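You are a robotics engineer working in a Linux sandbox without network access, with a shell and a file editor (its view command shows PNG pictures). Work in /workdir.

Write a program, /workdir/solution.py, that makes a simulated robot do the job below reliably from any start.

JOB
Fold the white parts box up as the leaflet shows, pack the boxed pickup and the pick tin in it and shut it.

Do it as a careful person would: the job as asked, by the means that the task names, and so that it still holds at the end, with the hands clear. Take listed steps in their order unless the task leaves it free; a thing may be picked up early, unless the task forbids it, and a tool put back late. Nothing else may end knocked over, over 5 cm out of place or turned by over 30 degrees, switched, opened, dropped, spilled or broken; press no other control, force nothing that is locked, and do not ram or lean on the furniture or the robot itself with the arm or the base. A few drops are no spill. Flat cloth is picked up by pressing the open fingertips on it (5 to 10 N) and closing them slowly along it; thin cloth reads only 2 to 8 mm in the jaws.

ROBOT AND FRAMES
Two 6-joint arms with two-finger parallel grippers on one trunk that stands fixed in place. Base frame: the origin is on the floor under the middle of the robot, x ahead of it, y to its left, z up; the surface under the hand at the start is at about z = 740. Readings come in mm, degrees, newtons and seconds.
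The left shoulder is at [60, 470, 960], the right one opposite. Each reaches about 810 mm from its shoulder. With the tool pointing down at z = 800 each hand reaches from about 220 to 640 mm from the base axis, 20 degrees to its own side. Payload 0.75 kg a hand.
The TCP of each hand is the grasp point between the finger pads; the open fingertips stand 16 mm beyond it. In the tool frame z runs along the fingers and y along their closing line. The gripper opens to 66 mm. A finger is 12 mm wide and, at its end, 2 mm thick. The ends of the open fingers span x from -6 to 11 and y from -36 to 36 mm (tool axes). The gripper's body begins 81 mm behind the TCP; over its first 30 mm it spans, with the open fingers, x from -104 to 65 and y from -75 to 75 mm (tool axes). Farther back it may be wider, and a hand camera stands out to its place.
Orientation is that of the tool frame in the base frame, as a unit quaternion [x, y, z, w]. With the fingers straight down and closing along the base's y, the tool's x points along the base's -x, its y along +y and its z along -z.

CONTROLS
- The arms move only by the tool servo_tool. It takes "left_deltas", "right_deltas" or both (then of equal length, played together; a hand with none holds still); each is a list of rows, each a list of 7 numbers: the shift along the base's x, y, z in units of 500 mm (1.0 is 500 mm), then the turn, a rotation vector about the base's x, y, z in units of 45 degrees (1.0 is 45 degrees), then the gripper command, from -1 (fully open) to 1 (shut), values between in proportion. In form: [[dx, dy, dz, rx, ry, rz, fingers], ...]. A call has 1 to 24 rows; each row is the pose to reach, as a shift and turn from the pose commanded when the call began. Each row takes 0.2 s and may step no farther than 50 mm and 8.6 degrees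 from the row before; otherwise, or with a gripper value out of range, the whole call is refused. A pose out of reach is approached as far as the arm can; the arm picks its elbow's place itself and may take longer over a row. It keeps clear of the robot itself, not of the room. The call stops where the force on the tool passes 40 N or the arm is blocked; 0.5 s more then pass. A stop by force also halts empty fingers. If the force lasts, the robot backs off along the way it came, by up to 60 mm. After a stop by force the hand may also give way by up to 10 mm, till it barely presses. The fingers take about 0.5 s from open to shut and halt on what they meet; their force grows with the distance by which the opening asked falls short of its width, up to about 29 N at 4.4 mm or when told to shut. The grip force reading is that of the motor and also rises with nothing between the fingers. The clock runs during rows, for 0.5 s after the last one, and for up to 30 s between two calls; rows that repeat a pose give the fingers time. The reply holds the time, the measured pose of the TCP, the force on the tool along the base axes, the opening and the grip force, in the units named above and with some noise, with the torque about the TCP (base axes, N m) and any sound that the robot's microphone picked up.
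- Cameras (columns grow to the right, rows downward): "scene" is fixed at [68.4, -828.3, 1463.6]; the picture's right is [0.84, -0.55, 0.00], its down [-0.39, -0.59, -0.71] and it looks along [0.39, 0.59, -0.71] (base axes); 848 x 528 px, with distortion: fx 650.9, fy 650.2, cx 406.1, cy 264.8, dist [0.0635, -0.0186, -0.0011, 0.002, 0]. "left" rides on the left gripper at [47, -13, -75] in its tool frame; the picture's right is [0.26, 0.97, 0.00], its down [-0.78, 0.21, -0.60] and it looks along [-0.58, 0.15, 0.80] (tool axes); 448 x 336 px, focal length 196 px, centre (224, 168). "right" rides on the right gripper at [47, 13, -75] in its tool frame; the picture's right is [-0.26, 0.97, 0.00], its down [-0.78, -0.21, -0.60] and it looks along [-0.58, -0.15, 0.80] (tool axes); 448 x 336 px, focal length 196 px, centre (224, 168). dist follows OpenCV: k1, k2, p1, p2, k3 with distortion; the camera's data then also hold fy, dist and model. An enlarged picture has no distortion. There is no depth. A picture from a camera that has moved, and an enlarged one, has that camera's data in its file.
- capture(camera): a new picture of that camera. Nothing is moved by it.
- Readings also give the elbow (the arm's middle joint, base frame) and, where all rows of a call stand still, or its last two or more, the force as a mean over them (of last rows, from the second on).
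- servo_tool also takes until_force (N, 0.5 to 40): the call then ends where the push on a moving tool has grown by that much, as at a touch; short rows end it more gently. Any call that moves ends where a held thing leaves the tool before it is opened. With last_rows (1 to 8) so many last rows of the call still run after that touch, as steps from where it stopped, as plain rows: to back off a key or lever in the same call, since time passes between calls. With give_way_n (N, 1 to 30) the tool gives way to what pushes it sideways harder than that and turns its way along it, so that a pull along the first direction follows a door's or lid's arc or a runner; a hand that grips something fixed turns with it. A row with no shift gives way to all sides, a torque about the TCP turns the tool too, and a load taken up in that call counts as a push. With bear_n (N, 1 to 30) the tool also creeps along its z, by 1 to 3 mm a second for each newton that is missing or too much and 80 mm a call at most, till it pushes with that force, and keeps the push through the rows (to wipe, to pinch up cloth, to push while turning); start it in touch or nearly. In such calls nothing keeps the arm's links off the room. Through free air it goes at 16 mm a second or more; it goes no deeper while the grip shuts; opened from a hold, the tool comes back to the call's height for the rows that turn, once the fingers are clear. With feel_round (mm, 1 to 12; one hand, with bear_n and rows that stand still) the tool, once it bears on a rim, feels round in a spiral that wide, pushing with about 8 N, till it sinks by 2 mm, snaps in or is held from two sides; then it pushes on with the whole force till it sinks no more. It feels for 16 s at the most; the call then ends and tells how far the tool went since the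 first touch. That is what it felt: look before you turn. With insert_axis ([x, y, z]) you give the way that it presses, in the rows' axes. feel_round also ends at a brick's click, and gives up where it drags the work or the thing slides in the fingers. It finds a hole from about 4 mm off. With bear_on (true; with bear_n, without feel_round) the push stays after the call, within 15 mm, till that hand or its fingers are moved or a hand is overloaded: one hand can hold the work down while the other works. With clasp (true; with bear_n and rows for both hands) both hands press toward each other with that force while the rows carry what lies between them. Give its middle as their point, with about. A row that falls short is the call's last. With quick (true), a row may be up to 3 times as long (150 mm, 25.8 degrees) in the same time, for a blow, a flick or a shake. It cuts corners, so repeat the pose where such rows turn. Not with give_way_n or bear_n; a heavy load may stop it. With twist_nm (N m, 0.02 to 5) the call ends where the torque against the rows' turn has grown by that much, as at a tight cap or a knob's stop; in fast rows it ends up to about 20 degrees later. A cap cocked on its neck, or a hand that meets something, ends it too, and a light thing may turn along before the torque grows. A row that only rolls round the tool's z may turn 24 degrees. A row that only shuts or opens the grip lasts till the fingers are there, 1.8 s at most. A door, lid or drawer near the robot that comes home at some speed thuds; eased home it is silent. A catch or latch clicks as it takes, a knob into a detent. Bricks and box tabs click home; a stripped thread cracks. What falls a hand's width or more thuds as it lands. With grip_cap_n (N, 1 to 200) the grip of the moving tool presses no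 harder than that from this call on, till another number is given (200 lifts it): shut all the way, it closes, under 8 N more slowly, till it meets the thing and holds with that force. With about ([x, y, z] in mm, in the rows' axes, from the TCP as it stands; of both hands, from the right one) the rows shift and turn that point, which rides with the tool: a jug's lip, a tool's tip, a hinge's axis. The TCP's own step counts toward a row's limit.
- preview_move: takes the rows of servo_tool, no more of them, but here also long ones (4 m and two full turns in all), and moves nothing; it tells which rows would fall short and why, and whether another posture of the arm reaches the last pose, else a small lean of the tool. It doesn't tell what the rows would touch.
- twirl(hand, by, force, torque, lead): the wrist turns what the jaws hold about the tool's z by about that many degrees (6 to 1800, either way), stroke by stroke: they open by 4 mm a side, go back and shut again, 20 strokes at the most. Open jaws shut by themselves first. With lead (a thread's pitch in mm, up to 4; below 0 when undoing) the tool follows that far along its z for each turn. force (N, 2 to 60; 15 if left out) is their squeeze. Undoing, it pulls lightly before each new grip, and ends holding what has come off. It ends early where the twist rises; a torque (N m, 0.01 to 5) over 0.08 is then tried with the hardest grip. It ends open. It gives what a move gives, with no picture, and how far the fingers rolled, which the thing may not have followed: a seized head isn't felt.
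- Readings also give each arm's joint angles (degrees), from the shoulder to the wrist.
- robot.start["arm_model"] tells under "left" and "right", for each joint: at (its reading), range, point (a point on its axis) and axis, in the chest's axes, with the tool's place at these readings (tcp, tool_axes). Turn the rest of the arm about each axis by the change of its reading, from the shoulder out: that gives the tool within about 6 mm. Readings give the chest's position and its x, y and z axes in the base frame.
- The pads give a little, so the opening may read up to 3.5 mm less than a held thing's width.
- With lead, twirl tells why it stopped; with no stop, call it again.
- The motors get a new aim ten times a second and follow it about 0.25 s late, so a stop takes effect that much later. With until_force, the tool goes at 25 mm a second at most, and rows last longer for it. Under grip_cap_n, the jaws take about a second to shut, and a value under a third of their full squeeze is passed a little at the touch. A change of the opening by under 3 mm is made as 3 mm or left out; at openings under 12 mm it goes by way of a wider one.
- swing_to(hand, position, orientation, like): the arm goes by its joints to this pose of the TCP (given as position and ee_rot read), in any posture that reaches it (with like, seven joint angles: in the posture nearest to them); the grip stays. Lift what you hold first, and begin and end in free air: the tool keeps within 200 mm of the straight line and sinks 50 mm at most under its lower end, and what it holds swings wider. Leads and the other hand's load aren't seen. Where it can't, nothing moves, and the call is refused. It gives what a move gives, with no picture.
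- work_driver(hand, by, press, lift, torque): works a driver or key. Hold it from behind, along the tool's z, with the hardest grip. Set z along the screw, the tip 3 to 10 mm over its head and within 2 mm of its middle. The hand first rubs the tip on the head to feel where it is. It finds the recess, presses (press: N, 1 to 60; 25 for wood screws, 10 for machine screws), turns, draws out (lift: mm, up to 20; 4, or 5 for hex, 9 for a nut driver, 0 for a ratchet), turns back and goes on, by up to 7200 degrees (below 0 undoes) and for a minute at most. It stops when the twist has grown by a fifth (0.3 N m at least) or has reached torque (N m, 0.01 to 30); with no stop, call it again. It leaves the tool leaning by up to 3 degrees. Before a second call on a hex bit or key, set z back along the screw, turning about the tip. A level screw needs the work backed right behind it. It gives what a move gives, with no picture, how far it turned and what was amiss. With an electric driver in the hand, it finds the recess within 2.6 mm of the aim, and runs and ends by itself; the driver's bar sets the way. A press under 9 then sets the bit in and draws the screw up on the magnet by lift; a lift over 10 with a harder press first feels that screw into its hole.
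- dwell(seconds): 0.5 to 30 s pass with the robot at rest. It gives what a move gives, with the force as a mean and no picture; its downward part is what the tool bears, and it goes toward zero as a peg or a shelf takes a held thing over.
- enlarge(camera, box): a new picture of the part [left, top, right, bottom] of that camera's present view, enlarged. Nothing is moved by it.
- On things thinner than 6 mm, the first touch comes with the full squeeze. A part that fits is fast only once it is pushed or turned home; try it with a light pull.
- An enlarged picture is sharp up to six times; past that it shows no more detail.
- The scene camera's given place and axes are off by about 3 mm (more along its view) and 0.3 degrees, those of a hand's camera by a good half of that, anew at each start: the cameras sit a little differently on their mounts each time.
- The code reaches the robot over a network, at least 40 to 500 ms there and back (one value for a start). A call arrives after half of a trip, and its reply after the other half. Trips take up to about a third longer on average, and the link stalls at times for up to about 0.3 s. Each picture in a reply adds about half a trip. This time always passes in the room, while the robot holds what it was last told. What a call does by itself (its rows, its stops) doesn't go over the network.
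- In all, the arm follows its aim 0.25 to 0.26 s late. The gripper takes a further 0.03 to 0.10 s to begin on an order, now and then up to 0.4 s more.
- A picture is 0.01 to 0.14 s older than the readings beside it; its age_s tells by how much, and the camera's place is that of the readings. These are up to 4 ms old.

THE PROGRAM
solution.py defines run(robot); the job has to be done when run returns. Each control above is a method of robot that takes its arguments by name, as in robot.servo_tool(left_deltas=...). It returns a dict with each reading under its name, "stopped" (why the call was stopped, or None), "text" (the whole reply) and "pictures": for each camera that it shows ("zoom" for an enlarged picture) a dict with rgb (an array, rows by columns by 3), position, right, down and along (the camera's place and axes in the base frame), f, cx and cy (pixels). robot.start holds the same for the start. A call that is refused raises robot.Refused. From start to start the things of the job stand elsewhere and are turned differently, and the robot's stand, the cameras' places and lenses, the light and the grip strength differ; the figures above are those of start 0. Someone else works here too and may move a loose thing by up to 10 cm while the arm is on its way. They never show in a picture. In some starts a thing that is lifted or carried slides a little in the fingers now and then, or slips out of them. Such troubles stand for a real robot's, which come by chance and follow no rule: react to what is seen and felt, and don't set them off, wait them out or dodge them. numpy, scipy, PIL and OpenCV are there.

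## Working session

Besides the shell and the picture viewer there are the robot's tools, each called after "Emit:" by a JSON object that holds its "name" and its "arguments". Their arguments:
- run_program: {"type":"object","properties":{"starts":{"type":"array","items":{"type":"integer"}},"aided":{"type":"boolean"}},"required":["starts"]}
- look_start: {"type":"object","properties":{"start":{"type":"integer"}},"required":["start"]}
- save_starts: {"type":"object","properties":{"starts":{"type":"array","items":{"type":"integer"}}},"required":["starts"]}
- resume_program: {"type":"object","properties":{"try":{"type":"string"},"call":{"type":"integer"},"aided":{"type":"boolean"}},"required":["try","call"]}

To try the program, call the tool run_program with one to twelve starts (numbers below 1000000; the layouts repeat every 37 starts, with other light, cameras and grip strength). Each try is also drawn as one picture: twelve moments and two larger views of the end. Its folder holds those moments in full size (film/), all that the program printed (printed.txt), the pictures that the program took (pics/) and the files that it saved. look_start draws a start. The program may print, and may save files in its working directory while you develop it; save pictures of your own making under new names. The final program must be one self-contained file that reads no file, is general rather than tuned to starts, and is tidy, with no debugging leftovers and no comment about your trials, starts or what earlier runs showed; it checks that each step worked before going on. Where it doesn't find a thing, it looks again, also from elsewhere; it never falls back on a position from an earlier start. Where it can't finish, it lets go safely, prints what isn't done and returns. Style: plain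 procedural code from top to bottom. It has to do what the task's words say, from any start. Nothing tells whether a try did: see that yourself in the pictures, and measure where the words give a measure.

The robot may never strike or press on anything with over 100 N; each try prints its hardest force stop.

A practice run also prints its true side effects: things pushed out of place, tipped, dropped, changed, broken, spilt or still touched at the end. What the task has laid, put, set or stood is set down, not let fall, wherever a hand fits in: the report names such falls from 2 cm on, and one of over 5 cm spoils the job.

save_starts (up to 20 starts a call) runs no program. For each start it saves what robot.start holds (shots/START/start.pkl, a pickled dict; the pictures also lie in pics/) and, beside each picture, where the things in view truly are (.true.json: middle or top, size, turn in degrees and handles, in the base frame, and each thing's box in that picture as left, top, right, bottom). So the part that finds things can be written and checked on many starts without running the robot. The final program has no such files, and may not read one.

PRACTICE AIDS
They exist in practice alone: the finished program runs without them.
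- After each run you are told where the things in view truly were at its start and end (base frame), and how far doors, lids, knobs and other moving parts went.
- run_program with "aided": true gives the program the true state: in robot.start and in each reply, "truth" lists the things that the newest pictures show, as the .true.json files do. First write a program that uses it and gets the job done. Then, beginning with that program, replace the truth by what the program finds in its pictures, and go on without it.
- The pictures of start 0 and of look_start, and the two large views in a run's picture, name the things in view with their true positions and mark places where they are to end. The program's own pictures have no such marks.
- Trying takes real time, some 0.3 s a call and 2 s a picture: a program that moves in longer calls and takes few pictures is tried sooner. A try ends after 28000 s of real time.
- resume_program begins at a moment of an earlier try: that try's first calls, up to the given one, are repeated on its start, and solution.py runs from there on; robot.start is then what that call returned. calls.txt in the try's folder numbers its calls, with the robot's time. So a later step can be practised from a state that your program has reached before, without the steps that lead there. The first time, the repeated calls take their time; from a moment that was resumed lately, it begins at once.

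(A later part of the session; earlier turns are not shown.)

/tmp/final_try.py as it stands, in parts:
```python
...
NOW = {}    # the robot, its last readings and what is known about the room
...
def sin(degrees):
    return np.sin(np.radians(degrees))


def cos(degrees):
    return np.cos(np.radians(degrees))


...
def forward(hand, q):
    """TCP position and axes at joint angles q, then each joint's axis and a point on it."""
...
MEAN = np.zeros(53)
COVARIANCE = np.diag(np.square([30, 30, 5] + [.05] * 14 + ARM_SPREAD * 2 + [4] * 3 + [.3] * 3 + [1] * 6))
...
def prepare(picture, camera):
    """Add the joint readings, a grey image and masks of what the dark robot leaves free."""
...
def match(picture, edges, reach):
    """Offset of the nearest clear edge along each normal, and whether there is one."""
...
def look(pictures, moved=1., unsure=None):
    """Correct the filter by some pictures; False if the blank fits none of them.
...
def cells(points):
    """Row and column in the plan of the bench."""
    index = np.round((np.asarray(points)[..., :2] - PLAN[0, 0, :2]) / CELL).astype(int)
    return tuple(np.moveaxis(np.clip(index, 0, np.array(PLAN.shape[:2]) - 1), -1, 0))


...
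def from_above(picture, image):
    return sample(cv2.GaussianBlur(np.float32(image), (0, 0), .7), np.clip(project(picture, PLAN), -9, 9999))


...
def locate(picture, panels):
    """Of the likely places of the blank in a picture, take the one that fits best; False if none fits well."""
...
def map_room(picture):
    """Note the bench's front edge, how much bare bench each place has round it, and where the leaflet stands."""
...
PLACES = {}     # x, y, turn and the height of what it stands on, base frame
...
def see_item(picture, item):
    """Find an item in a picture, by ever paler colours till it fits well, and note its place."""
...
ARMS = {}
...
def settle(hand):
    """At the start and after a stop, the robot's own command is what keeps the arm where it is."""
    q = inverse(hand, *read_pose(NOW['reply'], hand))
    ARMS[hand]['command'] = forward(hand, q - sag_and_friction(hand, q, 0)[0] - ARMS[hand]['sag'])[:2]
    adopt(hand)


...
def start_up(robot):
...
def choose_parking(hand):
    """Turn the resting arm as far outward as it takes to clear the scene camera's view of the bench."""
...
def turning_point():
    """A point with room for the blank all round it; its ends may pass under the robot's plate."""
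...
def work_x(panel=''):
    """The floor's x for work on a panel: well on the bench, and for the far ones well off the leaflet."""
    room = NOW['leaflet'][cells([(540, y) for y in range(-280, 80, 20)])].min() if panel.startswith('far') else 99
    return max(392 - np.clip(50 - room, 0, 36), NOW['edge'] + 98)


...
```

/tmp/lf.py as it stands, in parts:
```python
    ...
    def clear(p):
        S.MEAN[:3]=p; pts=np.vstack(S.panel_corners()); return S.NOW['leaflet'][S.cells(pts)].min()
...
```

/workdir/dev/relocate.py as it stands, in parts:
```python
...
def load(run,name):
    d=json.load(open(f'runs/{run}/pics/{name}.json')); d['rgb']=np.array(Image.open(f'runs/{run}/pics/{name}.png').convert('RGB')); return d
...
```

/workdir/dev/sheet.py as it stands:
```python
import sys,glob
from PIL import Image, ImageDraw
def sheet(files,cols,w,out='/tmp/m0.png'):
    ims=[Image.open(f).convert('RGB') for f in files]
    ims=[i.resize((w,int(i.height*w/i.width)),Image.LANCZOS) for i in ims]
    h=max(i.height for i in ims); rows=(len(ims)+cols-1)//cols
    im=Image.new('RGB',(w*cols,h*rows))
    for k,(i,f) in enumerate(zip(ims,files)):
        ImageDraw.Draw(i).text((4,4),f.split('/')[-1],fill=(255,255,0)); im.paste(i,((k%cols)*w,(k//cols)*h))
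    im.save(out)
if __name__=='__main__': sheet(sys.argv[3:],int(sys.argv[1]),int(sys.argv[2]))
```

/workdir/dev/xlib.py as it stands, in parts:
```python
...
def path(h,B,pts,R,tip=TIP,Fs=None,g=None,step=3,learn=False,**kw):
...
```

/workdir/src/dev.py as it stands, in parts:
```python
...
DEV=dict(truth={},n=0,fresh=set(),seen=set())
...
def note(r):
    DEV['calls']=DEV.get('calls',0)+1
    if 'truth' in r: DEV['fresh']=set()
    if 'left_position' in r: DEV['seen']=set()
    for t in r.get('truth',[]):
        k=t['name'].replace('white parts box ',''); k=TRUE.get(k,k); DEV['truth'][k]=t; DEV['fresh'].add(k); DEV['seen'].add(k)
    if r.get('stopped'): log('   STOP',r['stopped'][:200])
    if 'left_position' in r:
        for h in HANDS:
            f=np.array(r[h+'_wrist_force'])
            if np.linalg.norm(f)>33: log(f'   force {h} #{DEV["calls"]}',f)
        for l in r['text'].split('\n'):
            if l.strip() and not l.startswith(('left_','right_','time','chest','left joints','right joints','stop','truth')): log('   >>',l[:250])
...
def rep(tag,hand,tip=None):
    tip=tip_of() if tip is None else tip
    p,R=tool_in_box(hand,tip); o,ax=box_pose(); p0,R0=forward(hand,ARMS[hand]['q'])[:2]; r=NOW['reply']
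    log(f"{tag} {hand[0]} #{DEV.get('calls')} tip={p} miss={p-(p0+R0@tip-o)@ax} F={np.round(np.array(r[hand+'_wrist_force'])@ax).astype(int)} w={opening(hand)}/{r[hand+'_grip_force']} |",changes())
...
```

```bash
cd /workdir; awk '/^STEP close_front/,/^STEP raise_wings/' runs/076_start30/log.txt | cut -c1-170 | sed -n '1,92p'
```

```text
STEP close_front 0
  choose left margin 11 (-1, -30)
  look99 l106/110  box=[397.2 -41.3   0.3] off=[-4.8 -3.3 -0.7]
bite top -2 l #459 tip=[ -1.4 128.5   3.8] miss=[-1.4  1.   0.8] F=[ 4 -4 22] w=65.5/0.0 | 
  gripped 61.2 expected 61.7
done inset 5 l #461 tip=[  4.3 133.1   6.8] miss=[ 4.3 -0.9 -2.1] F=[ 3  3 19] w=41.0/0.0 | Sn=92 Efn=108 I=9 box=396,-43,-3 t0
  look100 s296/308 l20/26 s358/370 l55/62 I=3~1(9) Sn=85~1(90) box=[389.5 -50.4  -4.1] off=[-4.5 -4.4 -1.1] BAD
  choose left margin 11 (-1, -30)
  look101 l110/115 I=3~1(9) Sn=85~1(90) box=[389.3 -50.2  -4.1] off=[-4.7 -4.2 -1.1] BAD
bite top 7 l #469 tip=[ -1.4 127.7   3.7] miss=[-1.4  0.2  0.7] F=[ 4 -2 16] w=65.9/0.3 | Sn=90 Efn=98 box=394,-45,-3 t0
  gripped 62.8 expected 61.6
done inset 5 l #471 tip=[  3.5 135.3   9. ] miss=[3.5 2.2 1. ] F=[ 1  5 22] w=43.3/7.0 | Sn=92 Efn=107 T=11 I=42 box=387,-52,-7 t0
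  look102 s287/305 l18/24 s349/367 l54/62 T=9~1(1) I=7~1(18) Sn=85~1(90) box=[379.  -58.5  -7.7] off=[-5.  -4.5 -0.7] BAD
  slide [379.  -58.5  -7.7] [ 9.8 25.   0. ] 7.656076066862494 {'left': (25, array([ 0., 20.,  3.])), 'right': (25, array([   0., -210.,    3.]))}
  look103 l116/159 T=9~1(1) I=7~1(18) Sn=85~1(90) box=[378.5 -58.2  -7.8] off=[-5.5 -4.2 -0.8] BAD
  look104 r75/98 T=9~1(1) Sn=85~1(90) box=[378.2 -56.4  -7.7] off=[-4.8 -4.4 -0.7] BAD
  slid l #487 tip=[ 8.3 45.   6.5] miss=[0.2 5.5 1. ] F=[ 4 -2  4] w=0.0/0.0 | Sn=90 Efn=98 T=1 I=18 box=398,-27,-1 t0
  slid r #487 tip=[  35.6 -179.9    5.9] miss=[ 2.1 -0.3  0.4] F=[1 3 9] w=0.0/8.0 | 
  look105 s427/485  box=[392.6 -31.5  -1.4] off=[-4.4 -3.5 -0.4]
  choose right margin 25 
  look106 r215/260 Sn=85~1(90) box=[392.8 -32.   -1.4] off=[-4.2 -4.  -0.4]
CHECKPOINT curled call 496
  choose left margin 25 (-1, 10)
  look107 l142/172 T=9~1(1) I=8~1(18) box=[391.5 -32.1  -1.5] off=[-4.5 -4.1 -0.5] BAD
    . l #500 tip=[  1.4 188.   12.4] miss=[ 1.4  5.9 -1.3] F=[-6  6  4] w=0.0/0.0 | I=16 box=396,-28,-1 t0
    . l #501 tip=[  6.  160.2  50. ] miss=[6.  1.5 3. ] F=[ 0  4 -2] w=0.0/0.1 | F=9 T=13 I=40
    . l #502 tip=[  5.5 145.6  67.1] miss=[5.5 1.2 1.7] F=[ 1  1 -3] w=15.6/0.0 | F=24 I=39
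    . l #503 tip=[  5.3 129.   80.4] miss=[5.3 3.3 1. ] F=[-2  4  3] w=32.8/0.0 | F=38
    . l #504 tip=[  1.9 105.   87.4] miss=[ 1.9  0.9 -0.8] F=[-2  4  2] w=49.1/0.0 | F=58 T=11 I=34
    . l #505 tip=[ 0.8 83.4 91.8] miss=[0.8 1.  0.7] F=[-3  4  3] w=65.1/0.4 | F=74 I=32
    . l #506 tip=[ 0.8 64.6 90.4] miss=[0.8 0.8 1.1] F=[-2  4  2] w=65.1/0.2 | F=86
    . l #507 tip=[ -1.2 118.4  87.3] miss=[-1.2  0.6  0.6] F=[ 4 -1 -3] w=46.4/0.0 | F=58 T=5 I=23
    . l #508 tip=[ -0.6 155.8  57.6] miss=[-0.6  0.3  0.4] F=[ 1  0 -2] w=14.0/0.1 | F=41 T=3 I=20
  look108 s204/265 l142/180 s281/350 l172/201 F=44~1(41) T=14~2(3) I=1~3(20) box=[392.  -32.5  -1.7] off=[-5.  -3.5 -0.7] BAD
  choose left margin 16 (-1, 0)
    . l #514 tip=[  1.  136.4  63.3] miss=[1.  3.2 0.3] F=[-3  2  1] w=47.2/0.0 | 
    . l #515 tip=[  0.1 121.2  39.5] miss=[ 0.1  1.6 -0.1] F=[-3  2  2] w=30.0/0.0 | Ebf=94
    . l #516 tip=[  0.6 120.9  39.2] miss=[ 0.6  1.3 -0.4] F=[-3  2  3] w=2.3/31.5 | F=44 T=6 I=16
    . l #517 tip=[  0.7 119.5  40.7] miss=[ 0.7 -1.9  3.6] F=[-3  3  4] w=2.7/32.2 | F=46 T=18
    . l #518 tip=[  1.1 119.4  40.9] miss=[ 1.1 -1.2  3.7] F=[-4  3  4] w=2.7/32.3 | T=32
    . l #519 tip=[  1.5 122.6  37.4] miss=[ 1.5 -0.2  3.8] F=[-4  4  4] w=2.7/32.0 | F=39 T=48
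    . l #520 tip=[  1.7 126.4  31.6] miss=[1.7 1.8 1.9] F=[-5  5  4] w=2.7/32.2 | F=31 T=66
    . l #521 tip=[  0.6 121.9  38.4] miss=[0.6 0.3 2.6] F=[ 7 -7 -3] w=2.3/32.4 | F=41 T=44 I=14
    . l #522 tip=[  0.4 120.5  39.7] miss=[0.4 0.6 1.2] F=[ 5 -6 -4] w=2.3/32.1 | F=43 T=37 I=11
    . l #523 tip=[  0.7 122.3  38. ] miss=[ 0.7  2.3 -0.5] F=[-3  4  0] w=43.7/0.1 | F=42 T=32 I=15
    . l #524 tip=[  0.6 125.  110.8] miss=[0.6 2.  0.4] F=[ 0  0 -2] w=54.6/0.0 | 
  look109 s247/262 l31/41 s307/324 l64/96 F=44~2(42) T=37~3(32) I=3~3(15) box=[391.8 -32.6  -1.5] off=[-4.2 -3.6 -0.5] BAD
  choose left margin 16 (-1, 0)
    . l #530 tip=[ -1.  123.   62.8] miss=[-1.   2.1 -4.1] F=[-4  3  0] w=45.6/0.1 | 
    . l #531 tip=[ -0.1 121.   35.8] miss=[-0.1  2.6 -4.3] F=[-2  2  1] w=29.6/0.0 | 
    . l #532 tip=[ -0.3 119.5  34.8] miss=[-0.3  1.3 -5.3] F=[-1  1  2] w=6.2/3.8 | T=34
    . l #533 tip=[ -0.3 120.4  36. ] miss=[-0.3 -0.2 -1.2] F=[-4  2  1] w=6.2/3.3 | 
    . l #534 tip=[  0.2 122.8  34.5] miss=[ 0.2 -0.   0.8] F=[-4  5  4] w=2.7/31.3 | F=38 T=60 I=9
    . l #535 tip=[  0.3 124.4  32.6] miss=[ 0.3 -0.3  2.8] F=[-4  6  5] w=2.3/32.1 | F=34 T=73
    . l #536 tip=[ -0.2 121.5  37. ] miss=[-0.2 -0.   1.2] F=[ 4 -5  0] w=2.3/31.8 | F=40 T=49
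    . l #537 tip=[ -0.2 119.7  39.2] miss=[-0.2 -0.2  0.7] F=[ 4 -3  0] w=2.3/31.6 | F=44 T=38
    . l #538 tip=[  1.5 120.7  36.4] miss=[ 1.5  0.7 -2.2] F=[-3  2  2] w=44.5/0.1 | F=42 T=36 I=15
    . l #539 tip=[  1.5 122.  110.9] miss=[ 1.5 -1.1  0.5] F=[ 1 -1 -2] w=56.6/0.1 | 
  look110 s244/261 l27/43 s324/345 l61/86 F=39~1(42) T=50~3(36) I=4~2(15) box=[392.  -32.9  -1.5] off=[-5.  -3.9 -0.5] BAD
CHECKPOINT broken call 542
  choose left margin 14 (-1, 10)
  look111 l66/84 T=50~3(36) I=4~2(15) box=[391.7 -33.2  -1.4] off=[-5.3 -4.2 -0.4] BAD
    . l #546 tip=[ -2.2 127.3  61.9] miss=[-2.2  0.2 -0.4] F=[-2  2  3] w=26.1/0.0 | 
    . l #547 tip=[-2.3 93.4 68.5] miss=[-2.3  2.7 -2.8] F=[-4  4  4] w=51.9/0.3 | F=67 T=42 I=20
    . l #548 tip=[-2.1 74.4 68.3] miss=[-2.1  0.9 -3.2] F=[-4  3  3] w=65.9/0.1 | F=78 T=50 I=24
    . l #549 tip=[-2.3 59.8 58. ] miss=[-2.3  1.7 -2.9] F=[-3  4  6] w=53.8/1.3 | F=90 T=63 I=30
    . l #550 tip=[-2.  58.4 53.3] miss=[-2.   3.  -4.7] F=[-4  3  5] w=51.5/1.5 | F=91 T=72 I=32
    . l #551 tip=[-1.2 55.9 45.3] miss=[-1.2  3.7 -2.7] F=[-1  1  0] w=46.0/1.0 | Efn=96 T=84 I=34
    . l #552 tip=[-0.7 52.2 35.1] miss=[-0.7  5.4 -1.3] F=[-4  3  4] w=43.7/1.1 | Efn=93 T=94
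    . l #553 tip=[-0.3 45.2 23.3] miss=[-0.3  1.5  0.1] F=[0 2 4] w=40.6/1.4 | Sf=90 Eff=91 F=89 T=97 I=40
    . l #554 tip=[-0.2 52.8 16.3] miss=[-0.2  1.  -0.1] F=[-4  5  3] w=30.8/1.4 | Efn=91 I=53
pinch -2 tip=[-0.4 70.3 14.8] lean=-2.1 F=[-4.  6.  3.] w=27.3/3.3 F=89.2 T=96.8 I=59.7 [397.0, -29.0, 741.0] 0
   STOP stopped in row 5 (left hand): the held thing left the tool; the commanded pose is now the measured one
pinch 2 tip=[-0.6 74.5 14.9] lean=2.3 F=[-0.  1.  0.] w=17.6/23.6 F=88.8 T=80.6 I=86.6 [397.0, -30.0, 742.0] 0
pinch 6 tip=[ 0.  76.5 15. ] lean=5.8 F=[ 2. -2. -2.] w=13.7/11.5 F=89.3 T=71.8 I=101.3 [397.0, -30.0, 741.0] 0
pinch 6 tip=[-0.  77.4 15.2] lean=5.8 F=[ 5. -6. -1.] w=11.3/31.9 F=89.6 T=70.1 I=105.6 [397.0, -30.0, 741.0] 0
pinch 0 tip=[ 0.1 79.  15. ] lean=-0.0 F=[-4.  5.  2.] w=8.2/31.8 F=89.8 T=75.1 I=105.2 [397.0, -30.0, 741.0] 0
drag tip=[ 0.4 79.1 14.7] lean=0.0 F=[ 2. -3. 15.] w=8.6/19.6 F=89.8 T=76.4 I=103.9 [397.0, -30.0, 742.0] 0
drag tip=[ 0.4 79.1 14.2] lean=-0.5 F=[-4.  5. 20.] w=8.6/20.0 F=89.7 T=79.2 I=101.2 [397.0, -30.0, 741.0] 0
   >> heard: click, click
drag tip=[ 0.9 79.   9.2] lean=-0.5 F=[ 1. -0. 18.] w=9.0/13.6 F=90.0 T=81.3 I=99.2 [397.0, -30.0, 741.0] 0
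drag tip=[ 0.8 78.9  5.5] lean=-0.5 F=[-3.  3. 16.] w=9.0/9.8 F=89.7 T=81.3 I=99.1 [397.0, -30.0, 741.0] 0
up tip=[-0.6 81.6 92.1] lean=-1.0 F=[-1. -0. -3.] w=29.6/0.1 F=89.5 T=81.2 I=97.9 [398.0, -32.0, 741.0] 0
  choose left margin 25 
  look112 l109/178  box=[393.3 -35.8  -2.2] off=[-4.7 -3.8 -0.2]
lock tip=[47.  73.8 56.1] lean=8.2 F=[ 4. -3. 27.] w=0.0/0.1 F=89.4 T=93.9 I=85.3 [397.0, -31.0, 742.0] 0
  choose left margin 25 
  look113 l94/130 T=80~3(94) I=100~3(85) box=[391.2 -33.3  -1.5] off=[-4.8 -3.3 -0.5] BAD
lock tip=[-48.7  75.5  54.7] lean=0.1 F=[-1. -1. 31.] w=0.0/0.1 F=89.7 T=94.4 I=84.8 [396.0, -30.0, 742.0] 0
CHECKPOINT close_front call 591
STEP raise_wings_and_flap 0
```

```bash
cd /workdir/runs/077_start60/pics; python3 /workdir/dev/sheet.py 4 400 518_zoom.png 535_left.png 549_zoom.png 593_zoom.png 594_scene.png 597_left.png 610_zoom.png 617_left.png; awk '$1>=520 {printf "%s:%s%s ", $1,$2,($4=="servo_tool"?"":substr($4,1,1))}' ../calls.txt; python3 -c "
import json
for n in ('557_left','617_left','481_left'):
    d=json.load(open(n+'.json')); print(n,{k:v for k,v in d.items() if k in('position','along','time','age_s')})"
```

```text
520:1189.0 521:1191.0 522:1193.0 523:1194.6 524:1196.8 525:1199.3 526:1200.8 527:1202.2 528:1203.2 529:1206.2 530:1207.9 531:1210.1 532:1214.1 533:1216.3 534:1221.2 535:1222.6 536:1222.9e 537:1224.2c 538:1229.6e 539:1234.1 540:1234.4c 541:1236.7 542:1238.3 543:1240.0 544:1243.0 545:1243.3c 546:1245.5 547:1247.1 548:1248.7 549:1253.8 550:1255.4 551:1260.6 552:1264.6 553:1264.9e 554:1269.9 555:1270.2c 556:1272.4 557:1274.0 558:1276.0 559:1279.7 560:1280.0c 561:1282.1 562:1284.5 563:1285.9 564:1287.3 565:1288.7 566:1290.8 567:1292.8 568:1294.2 569:1296.6 570:1298.9 571:1301.2 572:1303.5 573:1305.3 574:1307.1 575:1309.0 576:1311.0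 577:1313.0 578:1315.0 579:1317.0 580:1318.6 581:1320.4 582:1322.4 583:1324.0 584:1325.0 585:1326.0 586:1328.2 587:1333.3 588:1335.5 589:1339.5 557_left {'position': [365.4, 161.3, 927.6], 'along': [0.3857, -0.6455, -0.6593], 'age_s': 0.025}
617_left {'position': [374.2, 167.5, 926.8], 'along': [0.3642, -0.6578, -0.6592], 'age_s': 0.023}
481_left {'position': [361.6, 170.4, 896.2], 'along': [0.3791, -0.582, -0.7194], 'age_s': 0.037}
```

View /tmp/m0.png

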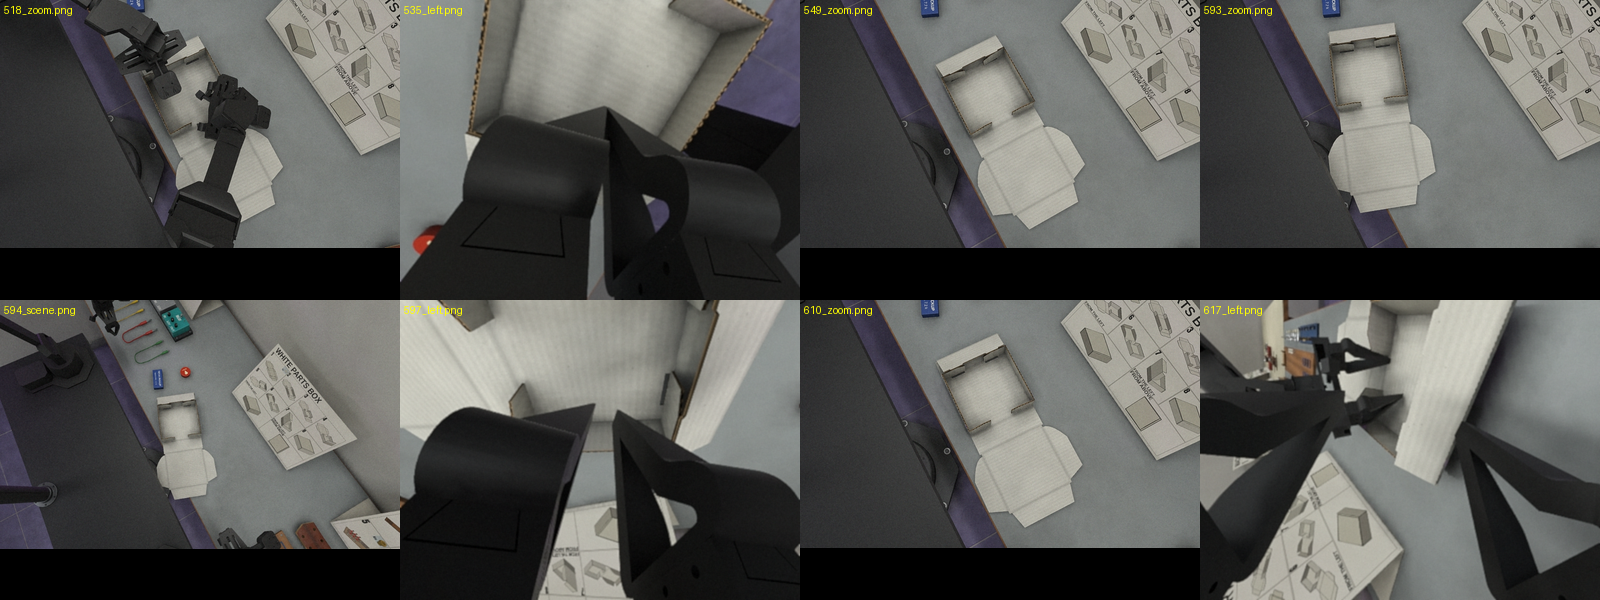

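```bash
cd /workdir; cat > dev/sides.py <<'E'
import glob,pickle,sys,numpy as np,re
for f in sorted(sum([glob.glob(f'runs/{r}_*/cp_curled*.pkl') for r in sys.argv[1:]],[])):
    m,c,a,n,d,pl=pickle.load(open(f,'rb')); T=d['truth']
    g=lambda k:T[k]['now'] if k in T else np.nan
    L=open(f.rsplit('/',1)[0]+'/log.txt').read()
    s=L[L.index('STEP raise_sides'):L.index('STEP turn_ears')]
    pr=[]
    for side in('far','near'):
        x=re.findall(rf'press {side} (\d+) ([\d.]+).*\n(?:  (?!look).*\n)*  look.*?S{side[0]}=(\d+)~\d+\((\d+)\)',s); pr.append(' '.join(f'{b}>{c_}/{e}' for a_,b,c_,e in x))
    pin=re.findall(r'pinch 0 .*?T=([\d.]+)',L)
    print(f.split('/')[1][:3],f.split('start')[1].split('/')[0].rjust(3),f"Sf {g('far side'):.1f} Sn {g('near side'):.1f} E {g('far front ear'):.0f} {g('near front ear'):.0f} |",pr[0],'|',pr[1],'| T',pin[-1:] )
E
python3 dev/sides.py 062 065 068 076
```

```text
062 111 Sf 87.5 Sn 89.2 E 95 94 | 157.8>90/91 | 159.1>90/90 | T ['78.2']
062  42 Sf 86.3 Sn 91.5 E 93 94 | 155.9>89/90 | 159.3>90/91 | T ['72.7']
062  45 Sf 86.0 Sn 90.3 E 94 94 | 155.4>88/89 | 159.1>89/90 | T ['77.7']
062  47 Sf 87.6 Sn 91.9 E 93 94 | 157.2>89/90 |  | T ['75.4']
062  50 Sf 86.5 Sn 90.3 E 94 95 | 157.9>90/91 | 156.4>89/90 | T ['69.7']
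062  55 Sf 86.1 Sn 91.6 E 94 94 | 156.7>89/90 | 158.4>90/91 | T ['72.1']
062  55 Sf 90.1 Sn 91.5 E 90 90 | 156.7>89/90 | 158.4>90/91 | T ['72.1']
062  56 Sf 87.2 Sn 91.4 E 94 93 | 159.7>90/91 | 159.8>90/90 | T ['76.3']
062  75 Sf 87.7 Sn 89.8 E 93 96 | 154.9>86/85 160.3>91/91 |  | T ['78.6']
062  83 Sf 87.7 Sn 91.8 E 94 94 | 158.2>90/91 | 159.9>90/91 | T ['72.6']
062  86 Sf 88.2 Sn 87.6 E 93 98 | 155.6>88/88 160.2>92/93 | 156.3>88/89 | T ['75.4']
062  88 Sf 85.7 Sn 91.9 E 93 93 | 155.6>88/89 |  | T ['78.6']
062  91 Sf 89.2 Sn 90.0 E 94 95 | 155.1>85/86 159.5>91/92 | 157.8>89/90 | T ['76.9']
065 113 Sf 87.7 Sn 91.9 E 93 94 | 154.9>85/86 161.0>92/92 | 157.3>87/88 | T ['71.2']
065 114 Sf 84.4 Sn 91.9 E 94 93 | 155.9>88/89 | 156.4>86/87 | T ['77.0']
065 115 Sf 88.4 Sn 89.3 E 94 94 | 155.3>87/88 160.8>92/93 | 156.7>88/88 | T ['70.4']
065 117 Sf 85.9 Sn 89.5 E 95 95 | 155.1>89/90 | 159.4>90/91 | T ['79.8']
065 118 Sf 85.7 Sn 91.3 E 95 94 | 155.1>88/89 | 157.9>90/90 | T ['73.1']
065 120 Sf 85.6 Sn 90.1 E 94 94 | 156.1>89/89 | 158.3>89/89 | T ['73.3']
065 122 Sf 87.8 Sn 89.0 E 94 94 | 156.4>90/91 | 157.2>89/90 | T ['70.9']
065 123 Sf 87.8 Sn 91.9 E 95 95 | 155.9>87/88 160.6>91/92 |  | T ['71.2']
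065 125 Sf 87.5 Sn 91.0 E 93 94 | 155.3>86/87 162.9>93/93 | 158.7>90/90 | T ['78.9']
065 126 Sf 86.7 Sn 90.2 E 95 95 | 157.0>89/90 |  | T ['77.5']
065 127 Sf 87.5 Sn 91.9 E 94 95 | 158.0>91/91 | 159.5>90/91 | T ['78.1']
065 129 Sf 87.4 Sn 91.9 E 94 94 | 158.3>90/91 |  | T ['72.4']
068 148 Sf 88.1 Sn 90.7 E 94 94 | 156.3>87/88 161.9>92/93 | 158.9>89/90 | T ['72.9']
068 149 Sf 85.5 Sn 90.6 E 95 96 | 158.1>89/90 |  | T ['71.3']
068 150 Sf 88.0 Sn 89.8 E 94 95 | 161.8>92/93 |  | T ['76.9']
068 152 Sf 87.0 Sn 91.5 E 94 95 | 156.2>88/89 | 158.5>90/91 | T ['73.8']
068 153 Sf 86.2 Sn 89.6 E 94 94 | 156.7>88/89 | 157.3>89/89 | T ['79.5']
068 155 Sf 85.7 Sn 89.9 E 95 94 | 157.1>90/91 | 158.2>89/89 | T ['71.0']
068 156 Sf 84.7 Sn 90.8 E 94 95 | 157.0>89/89 | 159.2>89/90 | T ['80.4']
068 158 Sf 86.5 Sn 90.5 E 94 93 | 155.7>88/89 | 159.5>90/91 | T ['76.8']
068 161 Sf 86.2 Sn 89.6 E 94 93 | 156.4>88/89 | 158.4>88/89 | T ['70.8']
068 164 Sf 85.9 Sn 90.5 E 94 93 | 158.0>89/90 | 158.1>89/90 | T ['71.8']
068 165 Sf 87.4 Sn 91.9 E 93 94 | 154.9>88/88 157.7>91/92 | 156.8>87/87 | T ['76.0']
068 167 Sf 86.2 Sn 90.8 E 93 94 | 159.2>90/91 | 158.1>89/90 | T ['71.9']
076  30 Sf 89.4 Sn 89.8 E 93 98 | 154.9>87/88 162.2>92/93 | 158.6>89/89 | T ['75.1']
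```

```bash
cd /workdir; for r in 068_start156 065_start114; do echo == $r; awk '/^STEP turn_ears_in/,/^STEP raise_wings/' runs/$r/log.txt | grep -E "Sf=|STEP|CHECK" | sed -E 's/tip=\[[^]]*\] //; s/miss=\[[^]]*\] //; s/box=.*//; s/F=\[[^]]*\] //; s/ +/ /g' | cut -c1-110 | head -36; done
```

```text
== 068_start156
STEP turn_ears_in 0
far back ear r #361 w=30.4/0.0 | Sf=88 Ebf=106
 look79 s236/270 r112/131 s322/368 r143/173 Sf=88~0(88) Ebf=53~0(54) 
far back ear r #370 w=17.7/1.5 | Sf=95 Ebf=160
far back ear r #372 w=58.0/0.1 | Sf=87 Ebf=100
 look81 s243/270 r151/169 s341/379 r172/199 Sf=86~0(87) Ebf=92~0(95) 
 look86 s222/239 l93/106 s272/305 l112/147 Sf=85~0(86) Eff=56~0(52) 
far front ear l #414 w=17.4/0.9 | Sf=89 Eff=161
far front ear l #415 w=7.8/14.8 | Sf=91 Eff=172
far front ear l #416 w=58.0/0.1 | Sf=85 Eff=96 
 look88 s230/244 l81/85 s284/303 l126/138 Sf=84~0(85) Eff=95~0(94) 
CHECKPOINT turn_ears_in call 447
STEP close_front 0
CHECKPOINT curled call 479
CHECKPOINT broken call 511
 . l #520 w=46.2/1.6 | Sf=86 F=89 T=61 I=50
 . l #521 w=43.7/1.4 | Sf=87 F=91 T=71 I=52
 . l #522 w=40.0/4.3 | Sf=89 Eff=90 Efn=92 F=88 T=86 I=50
 . l #525 w=30.4/1.9 | Sf=90 Efn=90 T=97 I=54
CHECKPOINT close_front call 563
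STEP raise_wings_and_flap 0
== 065_start114
STEP turn_ears_in 0
far back ear r #296 w=29.7/0.0 | Sf=88 Ebf=106
 look68 s190/202 r106/119 s294/315 r127/141 Sf=87~0(88) Ebf=53~0(53) 
far back ear r #305 w=17.0/1.2 | Sf=94 Ebf=161
far back ear r #307 w=58.0/0.1 | Sf=87 Ebf=98
 look70 s278/288 r157/163 s375/386 r184/191 Sf=86~0(87) Ebf=94~0(94) 
far front ear l #333 w=30.4/0.0 | Sf=88 Eff=43
 look75 s296/300 l83/87 s351/359 l117/129 Sf=87~0(88) Eff=50~0(50) 
far front ear l #343 w=50.8/0.3 | Sf=88 Eff=100
far front ear l #345 w=7.6/21.4 | Sf=91 Eff=172 
far front ear l #346 w=57.7/0.0 | Sf=84 Eff=95
 look77 s299/303 l67/73 s351/362 l116/129 Sf=84~0(84) Eff=95~0(95) 
CHECKPOINT turn_ears_in call 377
STEP close_front 0
CHECKPOINT curled call 436
CHECKPOINT broken call 495
 . l #506 w=46.2/1.5 | Sf=87 F=90 T=72 I=36
 . l #507 w=43.7/0.9 | Sf=89 Eff=94 F=91 T=90 I=33
 . l #508 w=39.3/2.3 | Sf=90 T=97 I=38
CHECKPOINT close_front call 546
STEP raise_wings_and_flap 0
```

```bash
cd /workdir; python3 - <<'E'
import glob,re,numpy as np,collections
D=collections.defaultdict(list)
for f in sorted(glob.glob('runs/06[58]_*/log.txt')):
    L=open(f).read().split('\n'); seq=collections.defaultdict(list)
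    for l in L:
        m=re.match(r'(\w+ \w+ ear) . #\d+ tip=\[(.*?)\] miss=\[(.*?)\] F=\[(.*?)\] w=([\d.]+)',l)
        if m: seq[m[1]].append(np.r_[[float(x) for x in m[3].split()],float(m[5])])
    for k,v in seq.items():
        if len(v)==8: D[k].append(v)
np.set_printoptions(precision=1,suppress=True,linewidth=200)
for k,v in D.items():
    v=np.array(v); print(k,len(v),'u miss',v[:,:,0].mean(0),'sd',v[:,:,0].std(0),'w',v[:,:,3].mean(0))
E
python3 - <<'E'
import glob,re,numpy as np,collections
D=collections.defaultdict(list)
for f in sorted(glob.glob('/workdir/runs/06[58]_*/log.txt')):
    L=open(f).read(); s=L[L.index('STEP turn_ears'):L.index('STEP close_front')]
    for side in 'fn':
        x=re.findall(rf'look.* S{side}=(\d+)~\d+\((\d+)\)\s+E[bf]{side}=',s)
        if len(x)==4: D[side].append([int(b) for a,b in x]+[int(a)-int(b) for a,b in x])
for k,v in D.items(): print(k,len(v),np.mean(v,0).round(1))
E
```

```text
near back ear 24 u miss [ 0.4 -0.6  0.5 -0.9 -0.3  1.8  0.   0. ] sd [1.2 1.2 1.  1.2 0.7 0.7 1.6 1.4] w [30.2 30.1 30.1 52.3 18.3  7.7 58.1 57. ]
far back ear 23 u miss [-0.1  0.9 -0.3  0.1  1.1 -0.5  0.4  0.6] sd [1.1 1.3 1.1 1.2 0.8 0.8 1.2 1.2] w [30.1 29.9 30.  52.2 18.1  7.7 58.1 57.2]
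far front ear 24 u miss [0.2 1.5 1.2 0.5 1.8 0.  0.6 0.7] sd [1.5 1.5 1.  1.2 0.9 1.1 1.2 1.4] w [30.2 30.  30.1 51.8 18.   7.7 58.  57. ]
near front ear 23 u miss [ 0.8 -0.1  1.  -0.8 -0.9  1.6 -0.1  0. ] sd [0.7 0.7 1.  1.3 1.  1.  1.3 0.9] w [30.1 30.1 30.  52.1 18.1  7.9 58.2 56.9]
f 23 [89.1 87.3 86.9 86.7 -0.9 -1.  -0.8 -0.7]
n 22 [88.4 86.2 86.5 85.7 -0.7 -0.6 -0.5 -0.6]
```

```bash
cd /workdir; ls runs/077_start34/pics/*scene.png runs/077_start67/pics/*scene.png | head -20; cat > dev/offl.py <<'E'
import sys,os,pickle,json,time,glob,cv2,numpy as np
from PIL import Image
sys.path.insert(0,'/workdir'); os.makedirs('/tmp/rt',exist_ok=True); os.chdir('/tmp/rt')
os.system('cd /workdir; cat src/[a-s]_*.py src/dev.py > /tmp/rt/soldev.py'); sys.path.insert(0,'/tmp/rt')
import soldev as S
S.DEV['offline']=True; LOG=[]; S.log=lambda *a:LOG.append(a)
M,C=S.MEAN.copy(),S.COVARIANCE.copy()
class Rb: pass
def load(f):
    d=json.load(open(f.replace('.png','.json'))); d['rgb']=np.array(Image.open(f).convert('RGB')); return d
def setup(s,f):
    r=Rb(); r.start=pickle.load(open(f'/workdir/shots/{s if os.path.exists(f"/workdir/shots/{s}") else s%37}/start.pkl','rb')); S.MEAN[:]=M; S.COVARIANCE[:]=C; S.PLACES.clear(); S.NOW.clear()
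    S.start_up(r); rep=dict(r.start)
    for h in S.HANDS:
        S.choose_parking(h); p,R=S.forward(h,S.ARMS[h]['parked'])[:2]; rep[h+'_position']=p; rep[h+'_ee_rot']=S.Rotation.from_matrix(R).as_quat()
    S.NOW['reply']=rep
    for h in S.HANDS: S.settle(h)
    pic=S.prepare(load(f),'scene'); assert S.locate(pic,list(S.PANELS)); S.look([pic])
    for it in S.ITEMS: S.see_item(pic,it)
    S.map_room(pic); return pic
def room_image(pic):
    im=S.from_above(pic,pic['rgb']); b=S.NOW['room']>0; im[b]=im[b]*.7+[0,70,0]; l=S.NOW['leaflet']<0; im[l]=im[l]*.6+[100,0,0]; im[S.cells([S.NOW['edge'],0])[0]]=255,255,0
    return cv2.resize(np.uint8(im[::-1,::-1].clip(0,255)),None,fx=1.8,fy=1.8)
E
cat > /tmp/t1.py <<'E'
exec(open('/workdir/dev/offl.py').read())
ims=[]
for s,run in ((34,'077'),(67,'077'),(30,'075'),(30,'076')):
    fs=sorted(glob.glob(f'/workdir/runs/{run}_start{s}/pics/*scene.png')); f=[x for x in fs if 45<int(x.split('/')[-1][:3])<70][1]
    pic=setup(s,f); print(s,f[-13:],S.MEAN[:3],S.NOW['edge'],S.work_x('far'),S.PLACES)
    try: S.turning_point()
    except Exception as e: print(e)
    print(LOG[-1]); ims.append(room_image(pic))
Image.fromarray(np.vstack([np.hstack(ims[:2]),np.hstack(ims[2:])])).save('/tmp/m0.png')
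E
python3 /tmp/t1.py
```

```text
runs/077_start34/pics/000_scene.png
runs/077_start34/pics/004_scene.png
runs/077_start34/pics/007_scene.png
runs/077_start34/pics/051_scene.png
runs/077_start34/pics/053_scene.png
runs/077_start34/pics/054_scene.png
runs/077_start34/pics/059_scene.png
runs/077_start34/pics/127_scene.png
runs/077_start34/pics/128_scene.png
runs/077_start34/pics/147_scene.png
runs/077_start34/pics/148_scene.png
runs/077_start34/pics/162_scene.png
runs/077_start34/pics/163_scene.png
runs/077_start67/pics/000_scene.png
runs/077_start67/pics/004_scene.png
runs/077_start67/pics/007_scene.png
runs/077_start67/pics/055_scene.png
runs/077_start67/pics/057_scene.png
runs/077_start67/pics/058_scene.png
runs/077_start67/pics/059_scene.png
34 053_scene.png [ 272.9 -196.5   31.3] 174.0 356.0 {'tin': array([369.7,  71.3,  -6.9, 740. ])}
there is no room to turn the box round
('  pivot', array([ 291., -201.,  740.]), np.float64(-92.1395263671875))
67 057_scene.png [372.5 -46.4 159.7] 207.0 392.0 {'pickup': array([492.2, 366.3,  97.4, 740. ]), 'tin': array([358.7, 343.4,  -1.1, 740. ])}
there is no room to turn the box round
('  pivot', array([384., -48., 740.]), np.float64(-89.6837158203125))
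30 057_scene.png [371.4 -50.2 159.4] 207.0 392.0 {'pickup': array([493.4, 361.8,  97.5, 740. ]), 'tin': array([359.3, 339.6,  -2.4, 740. ])}
there is no room to turn the box round
('  pivot', array([ 300., -105.,  740.]), np.float64(-75.46044921875))
30 057_scene.png [371.4 -50.3 159.4] 207.0 392.0 {'pickup': array([493.4, 361.8,  97.5, 740. ]), 'tin': array([359.3, 339.6,   1.4, 740. ])}
there is no room to turn the box round
('  pivot', array([ 300., -105.,  740.]), np.float64(-75.46044921875))
```

View /tmp/m0.png

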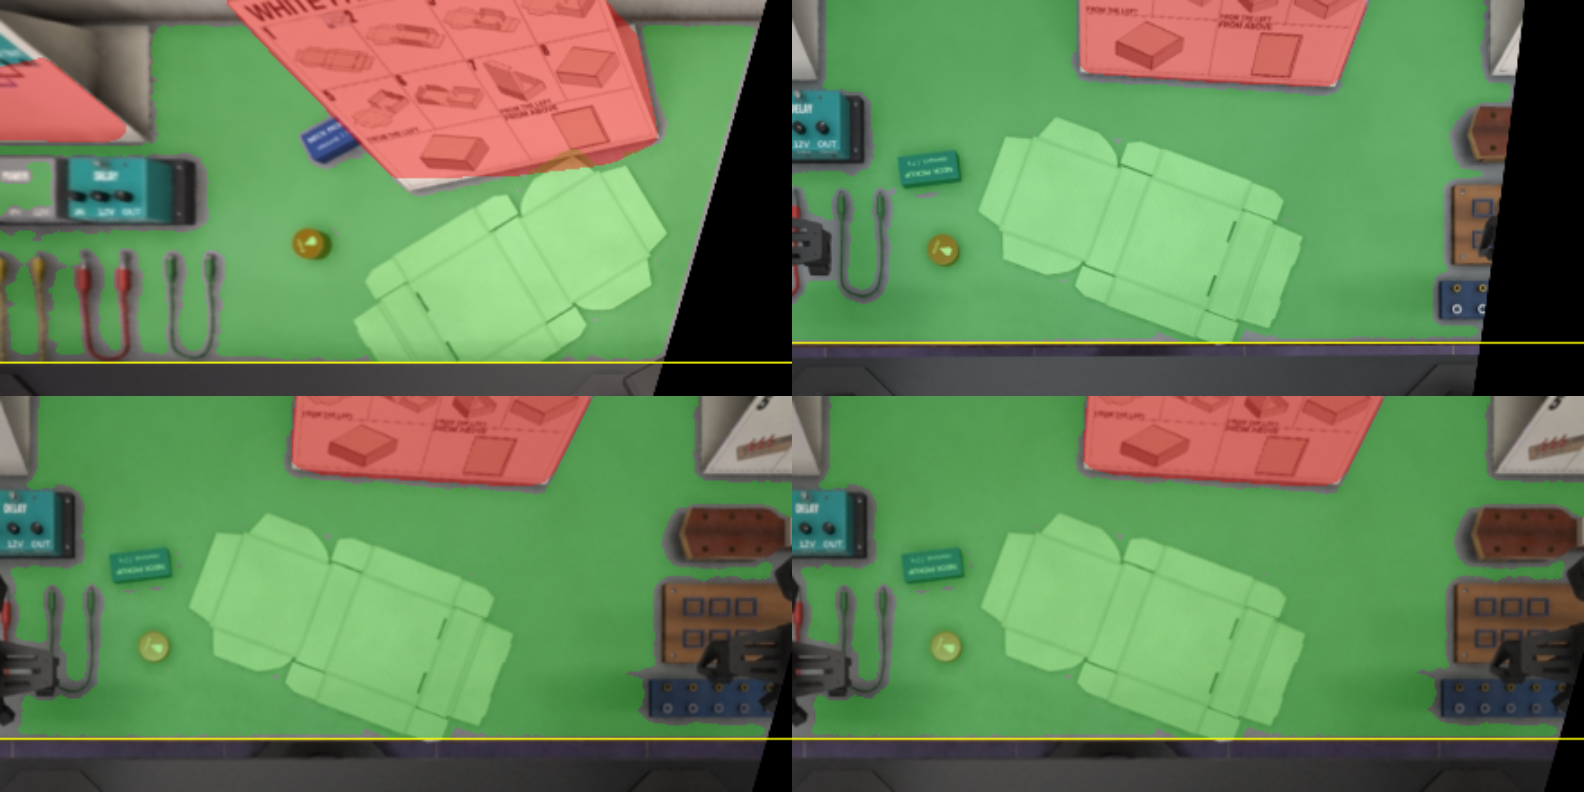

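```bash
cd /workdir; python3 - <<'E'
import json,glob,numpy as np
for s in range(37):
    T={}
    for f in glob.glob(f'shots/{s}/pics/*.true.json'):
        for t in json.load(open(f))['things']: T[t['name']]=t
    l=T.get('leaflet')
    if s==34: print(l)
    if l:
        c=np.array(l['centre'][:2]); a=np.radians(l['yaw']+90); n=np.array([np.cos(a),np.sin(a)]); w=np.array([-n[1],n[0]])
        print(s,(c-94*n+210*w).round().astype(int),(c-94*n-210*w).round().astype(int),end='; ')
    else: print(s,'-',end='; ')
E
python3 dev/sheet.py 2 800 runs/077_start34/pics/052_zoom.png $(ls runs/077_start34/pics/*zoom.png | tail -1)
```

```text
0 -; 1 -; 2 -; 3 -; 4 -; 5 -; 6 -; 7 -; 8 -; 9 -; 10 -; 11 -; 12 -; 13 -; 14 -; 15 -; 16 [609  12] [ 493 -392]; 17 -; 18 -; 19 -; 20 -; 21 -; 22 -; 23 -; 24 [548 -55] [ 540 -475]; 25 -; 26 -; 27 -; 28 -; 29 -; 30 -; 31 -; 32 -; 33 -; {'name': 'leaflet', 'centre': [597.0, -274.0, 873.0], 'size': [420.0, 193.0, 265.0], 'yaw': -78.0, 'tilt': 0, 'foot_top_z': [740.0, 1005.0]}
34 [461 -88] [ 549 -499]; 35 -; 36 -; 
```

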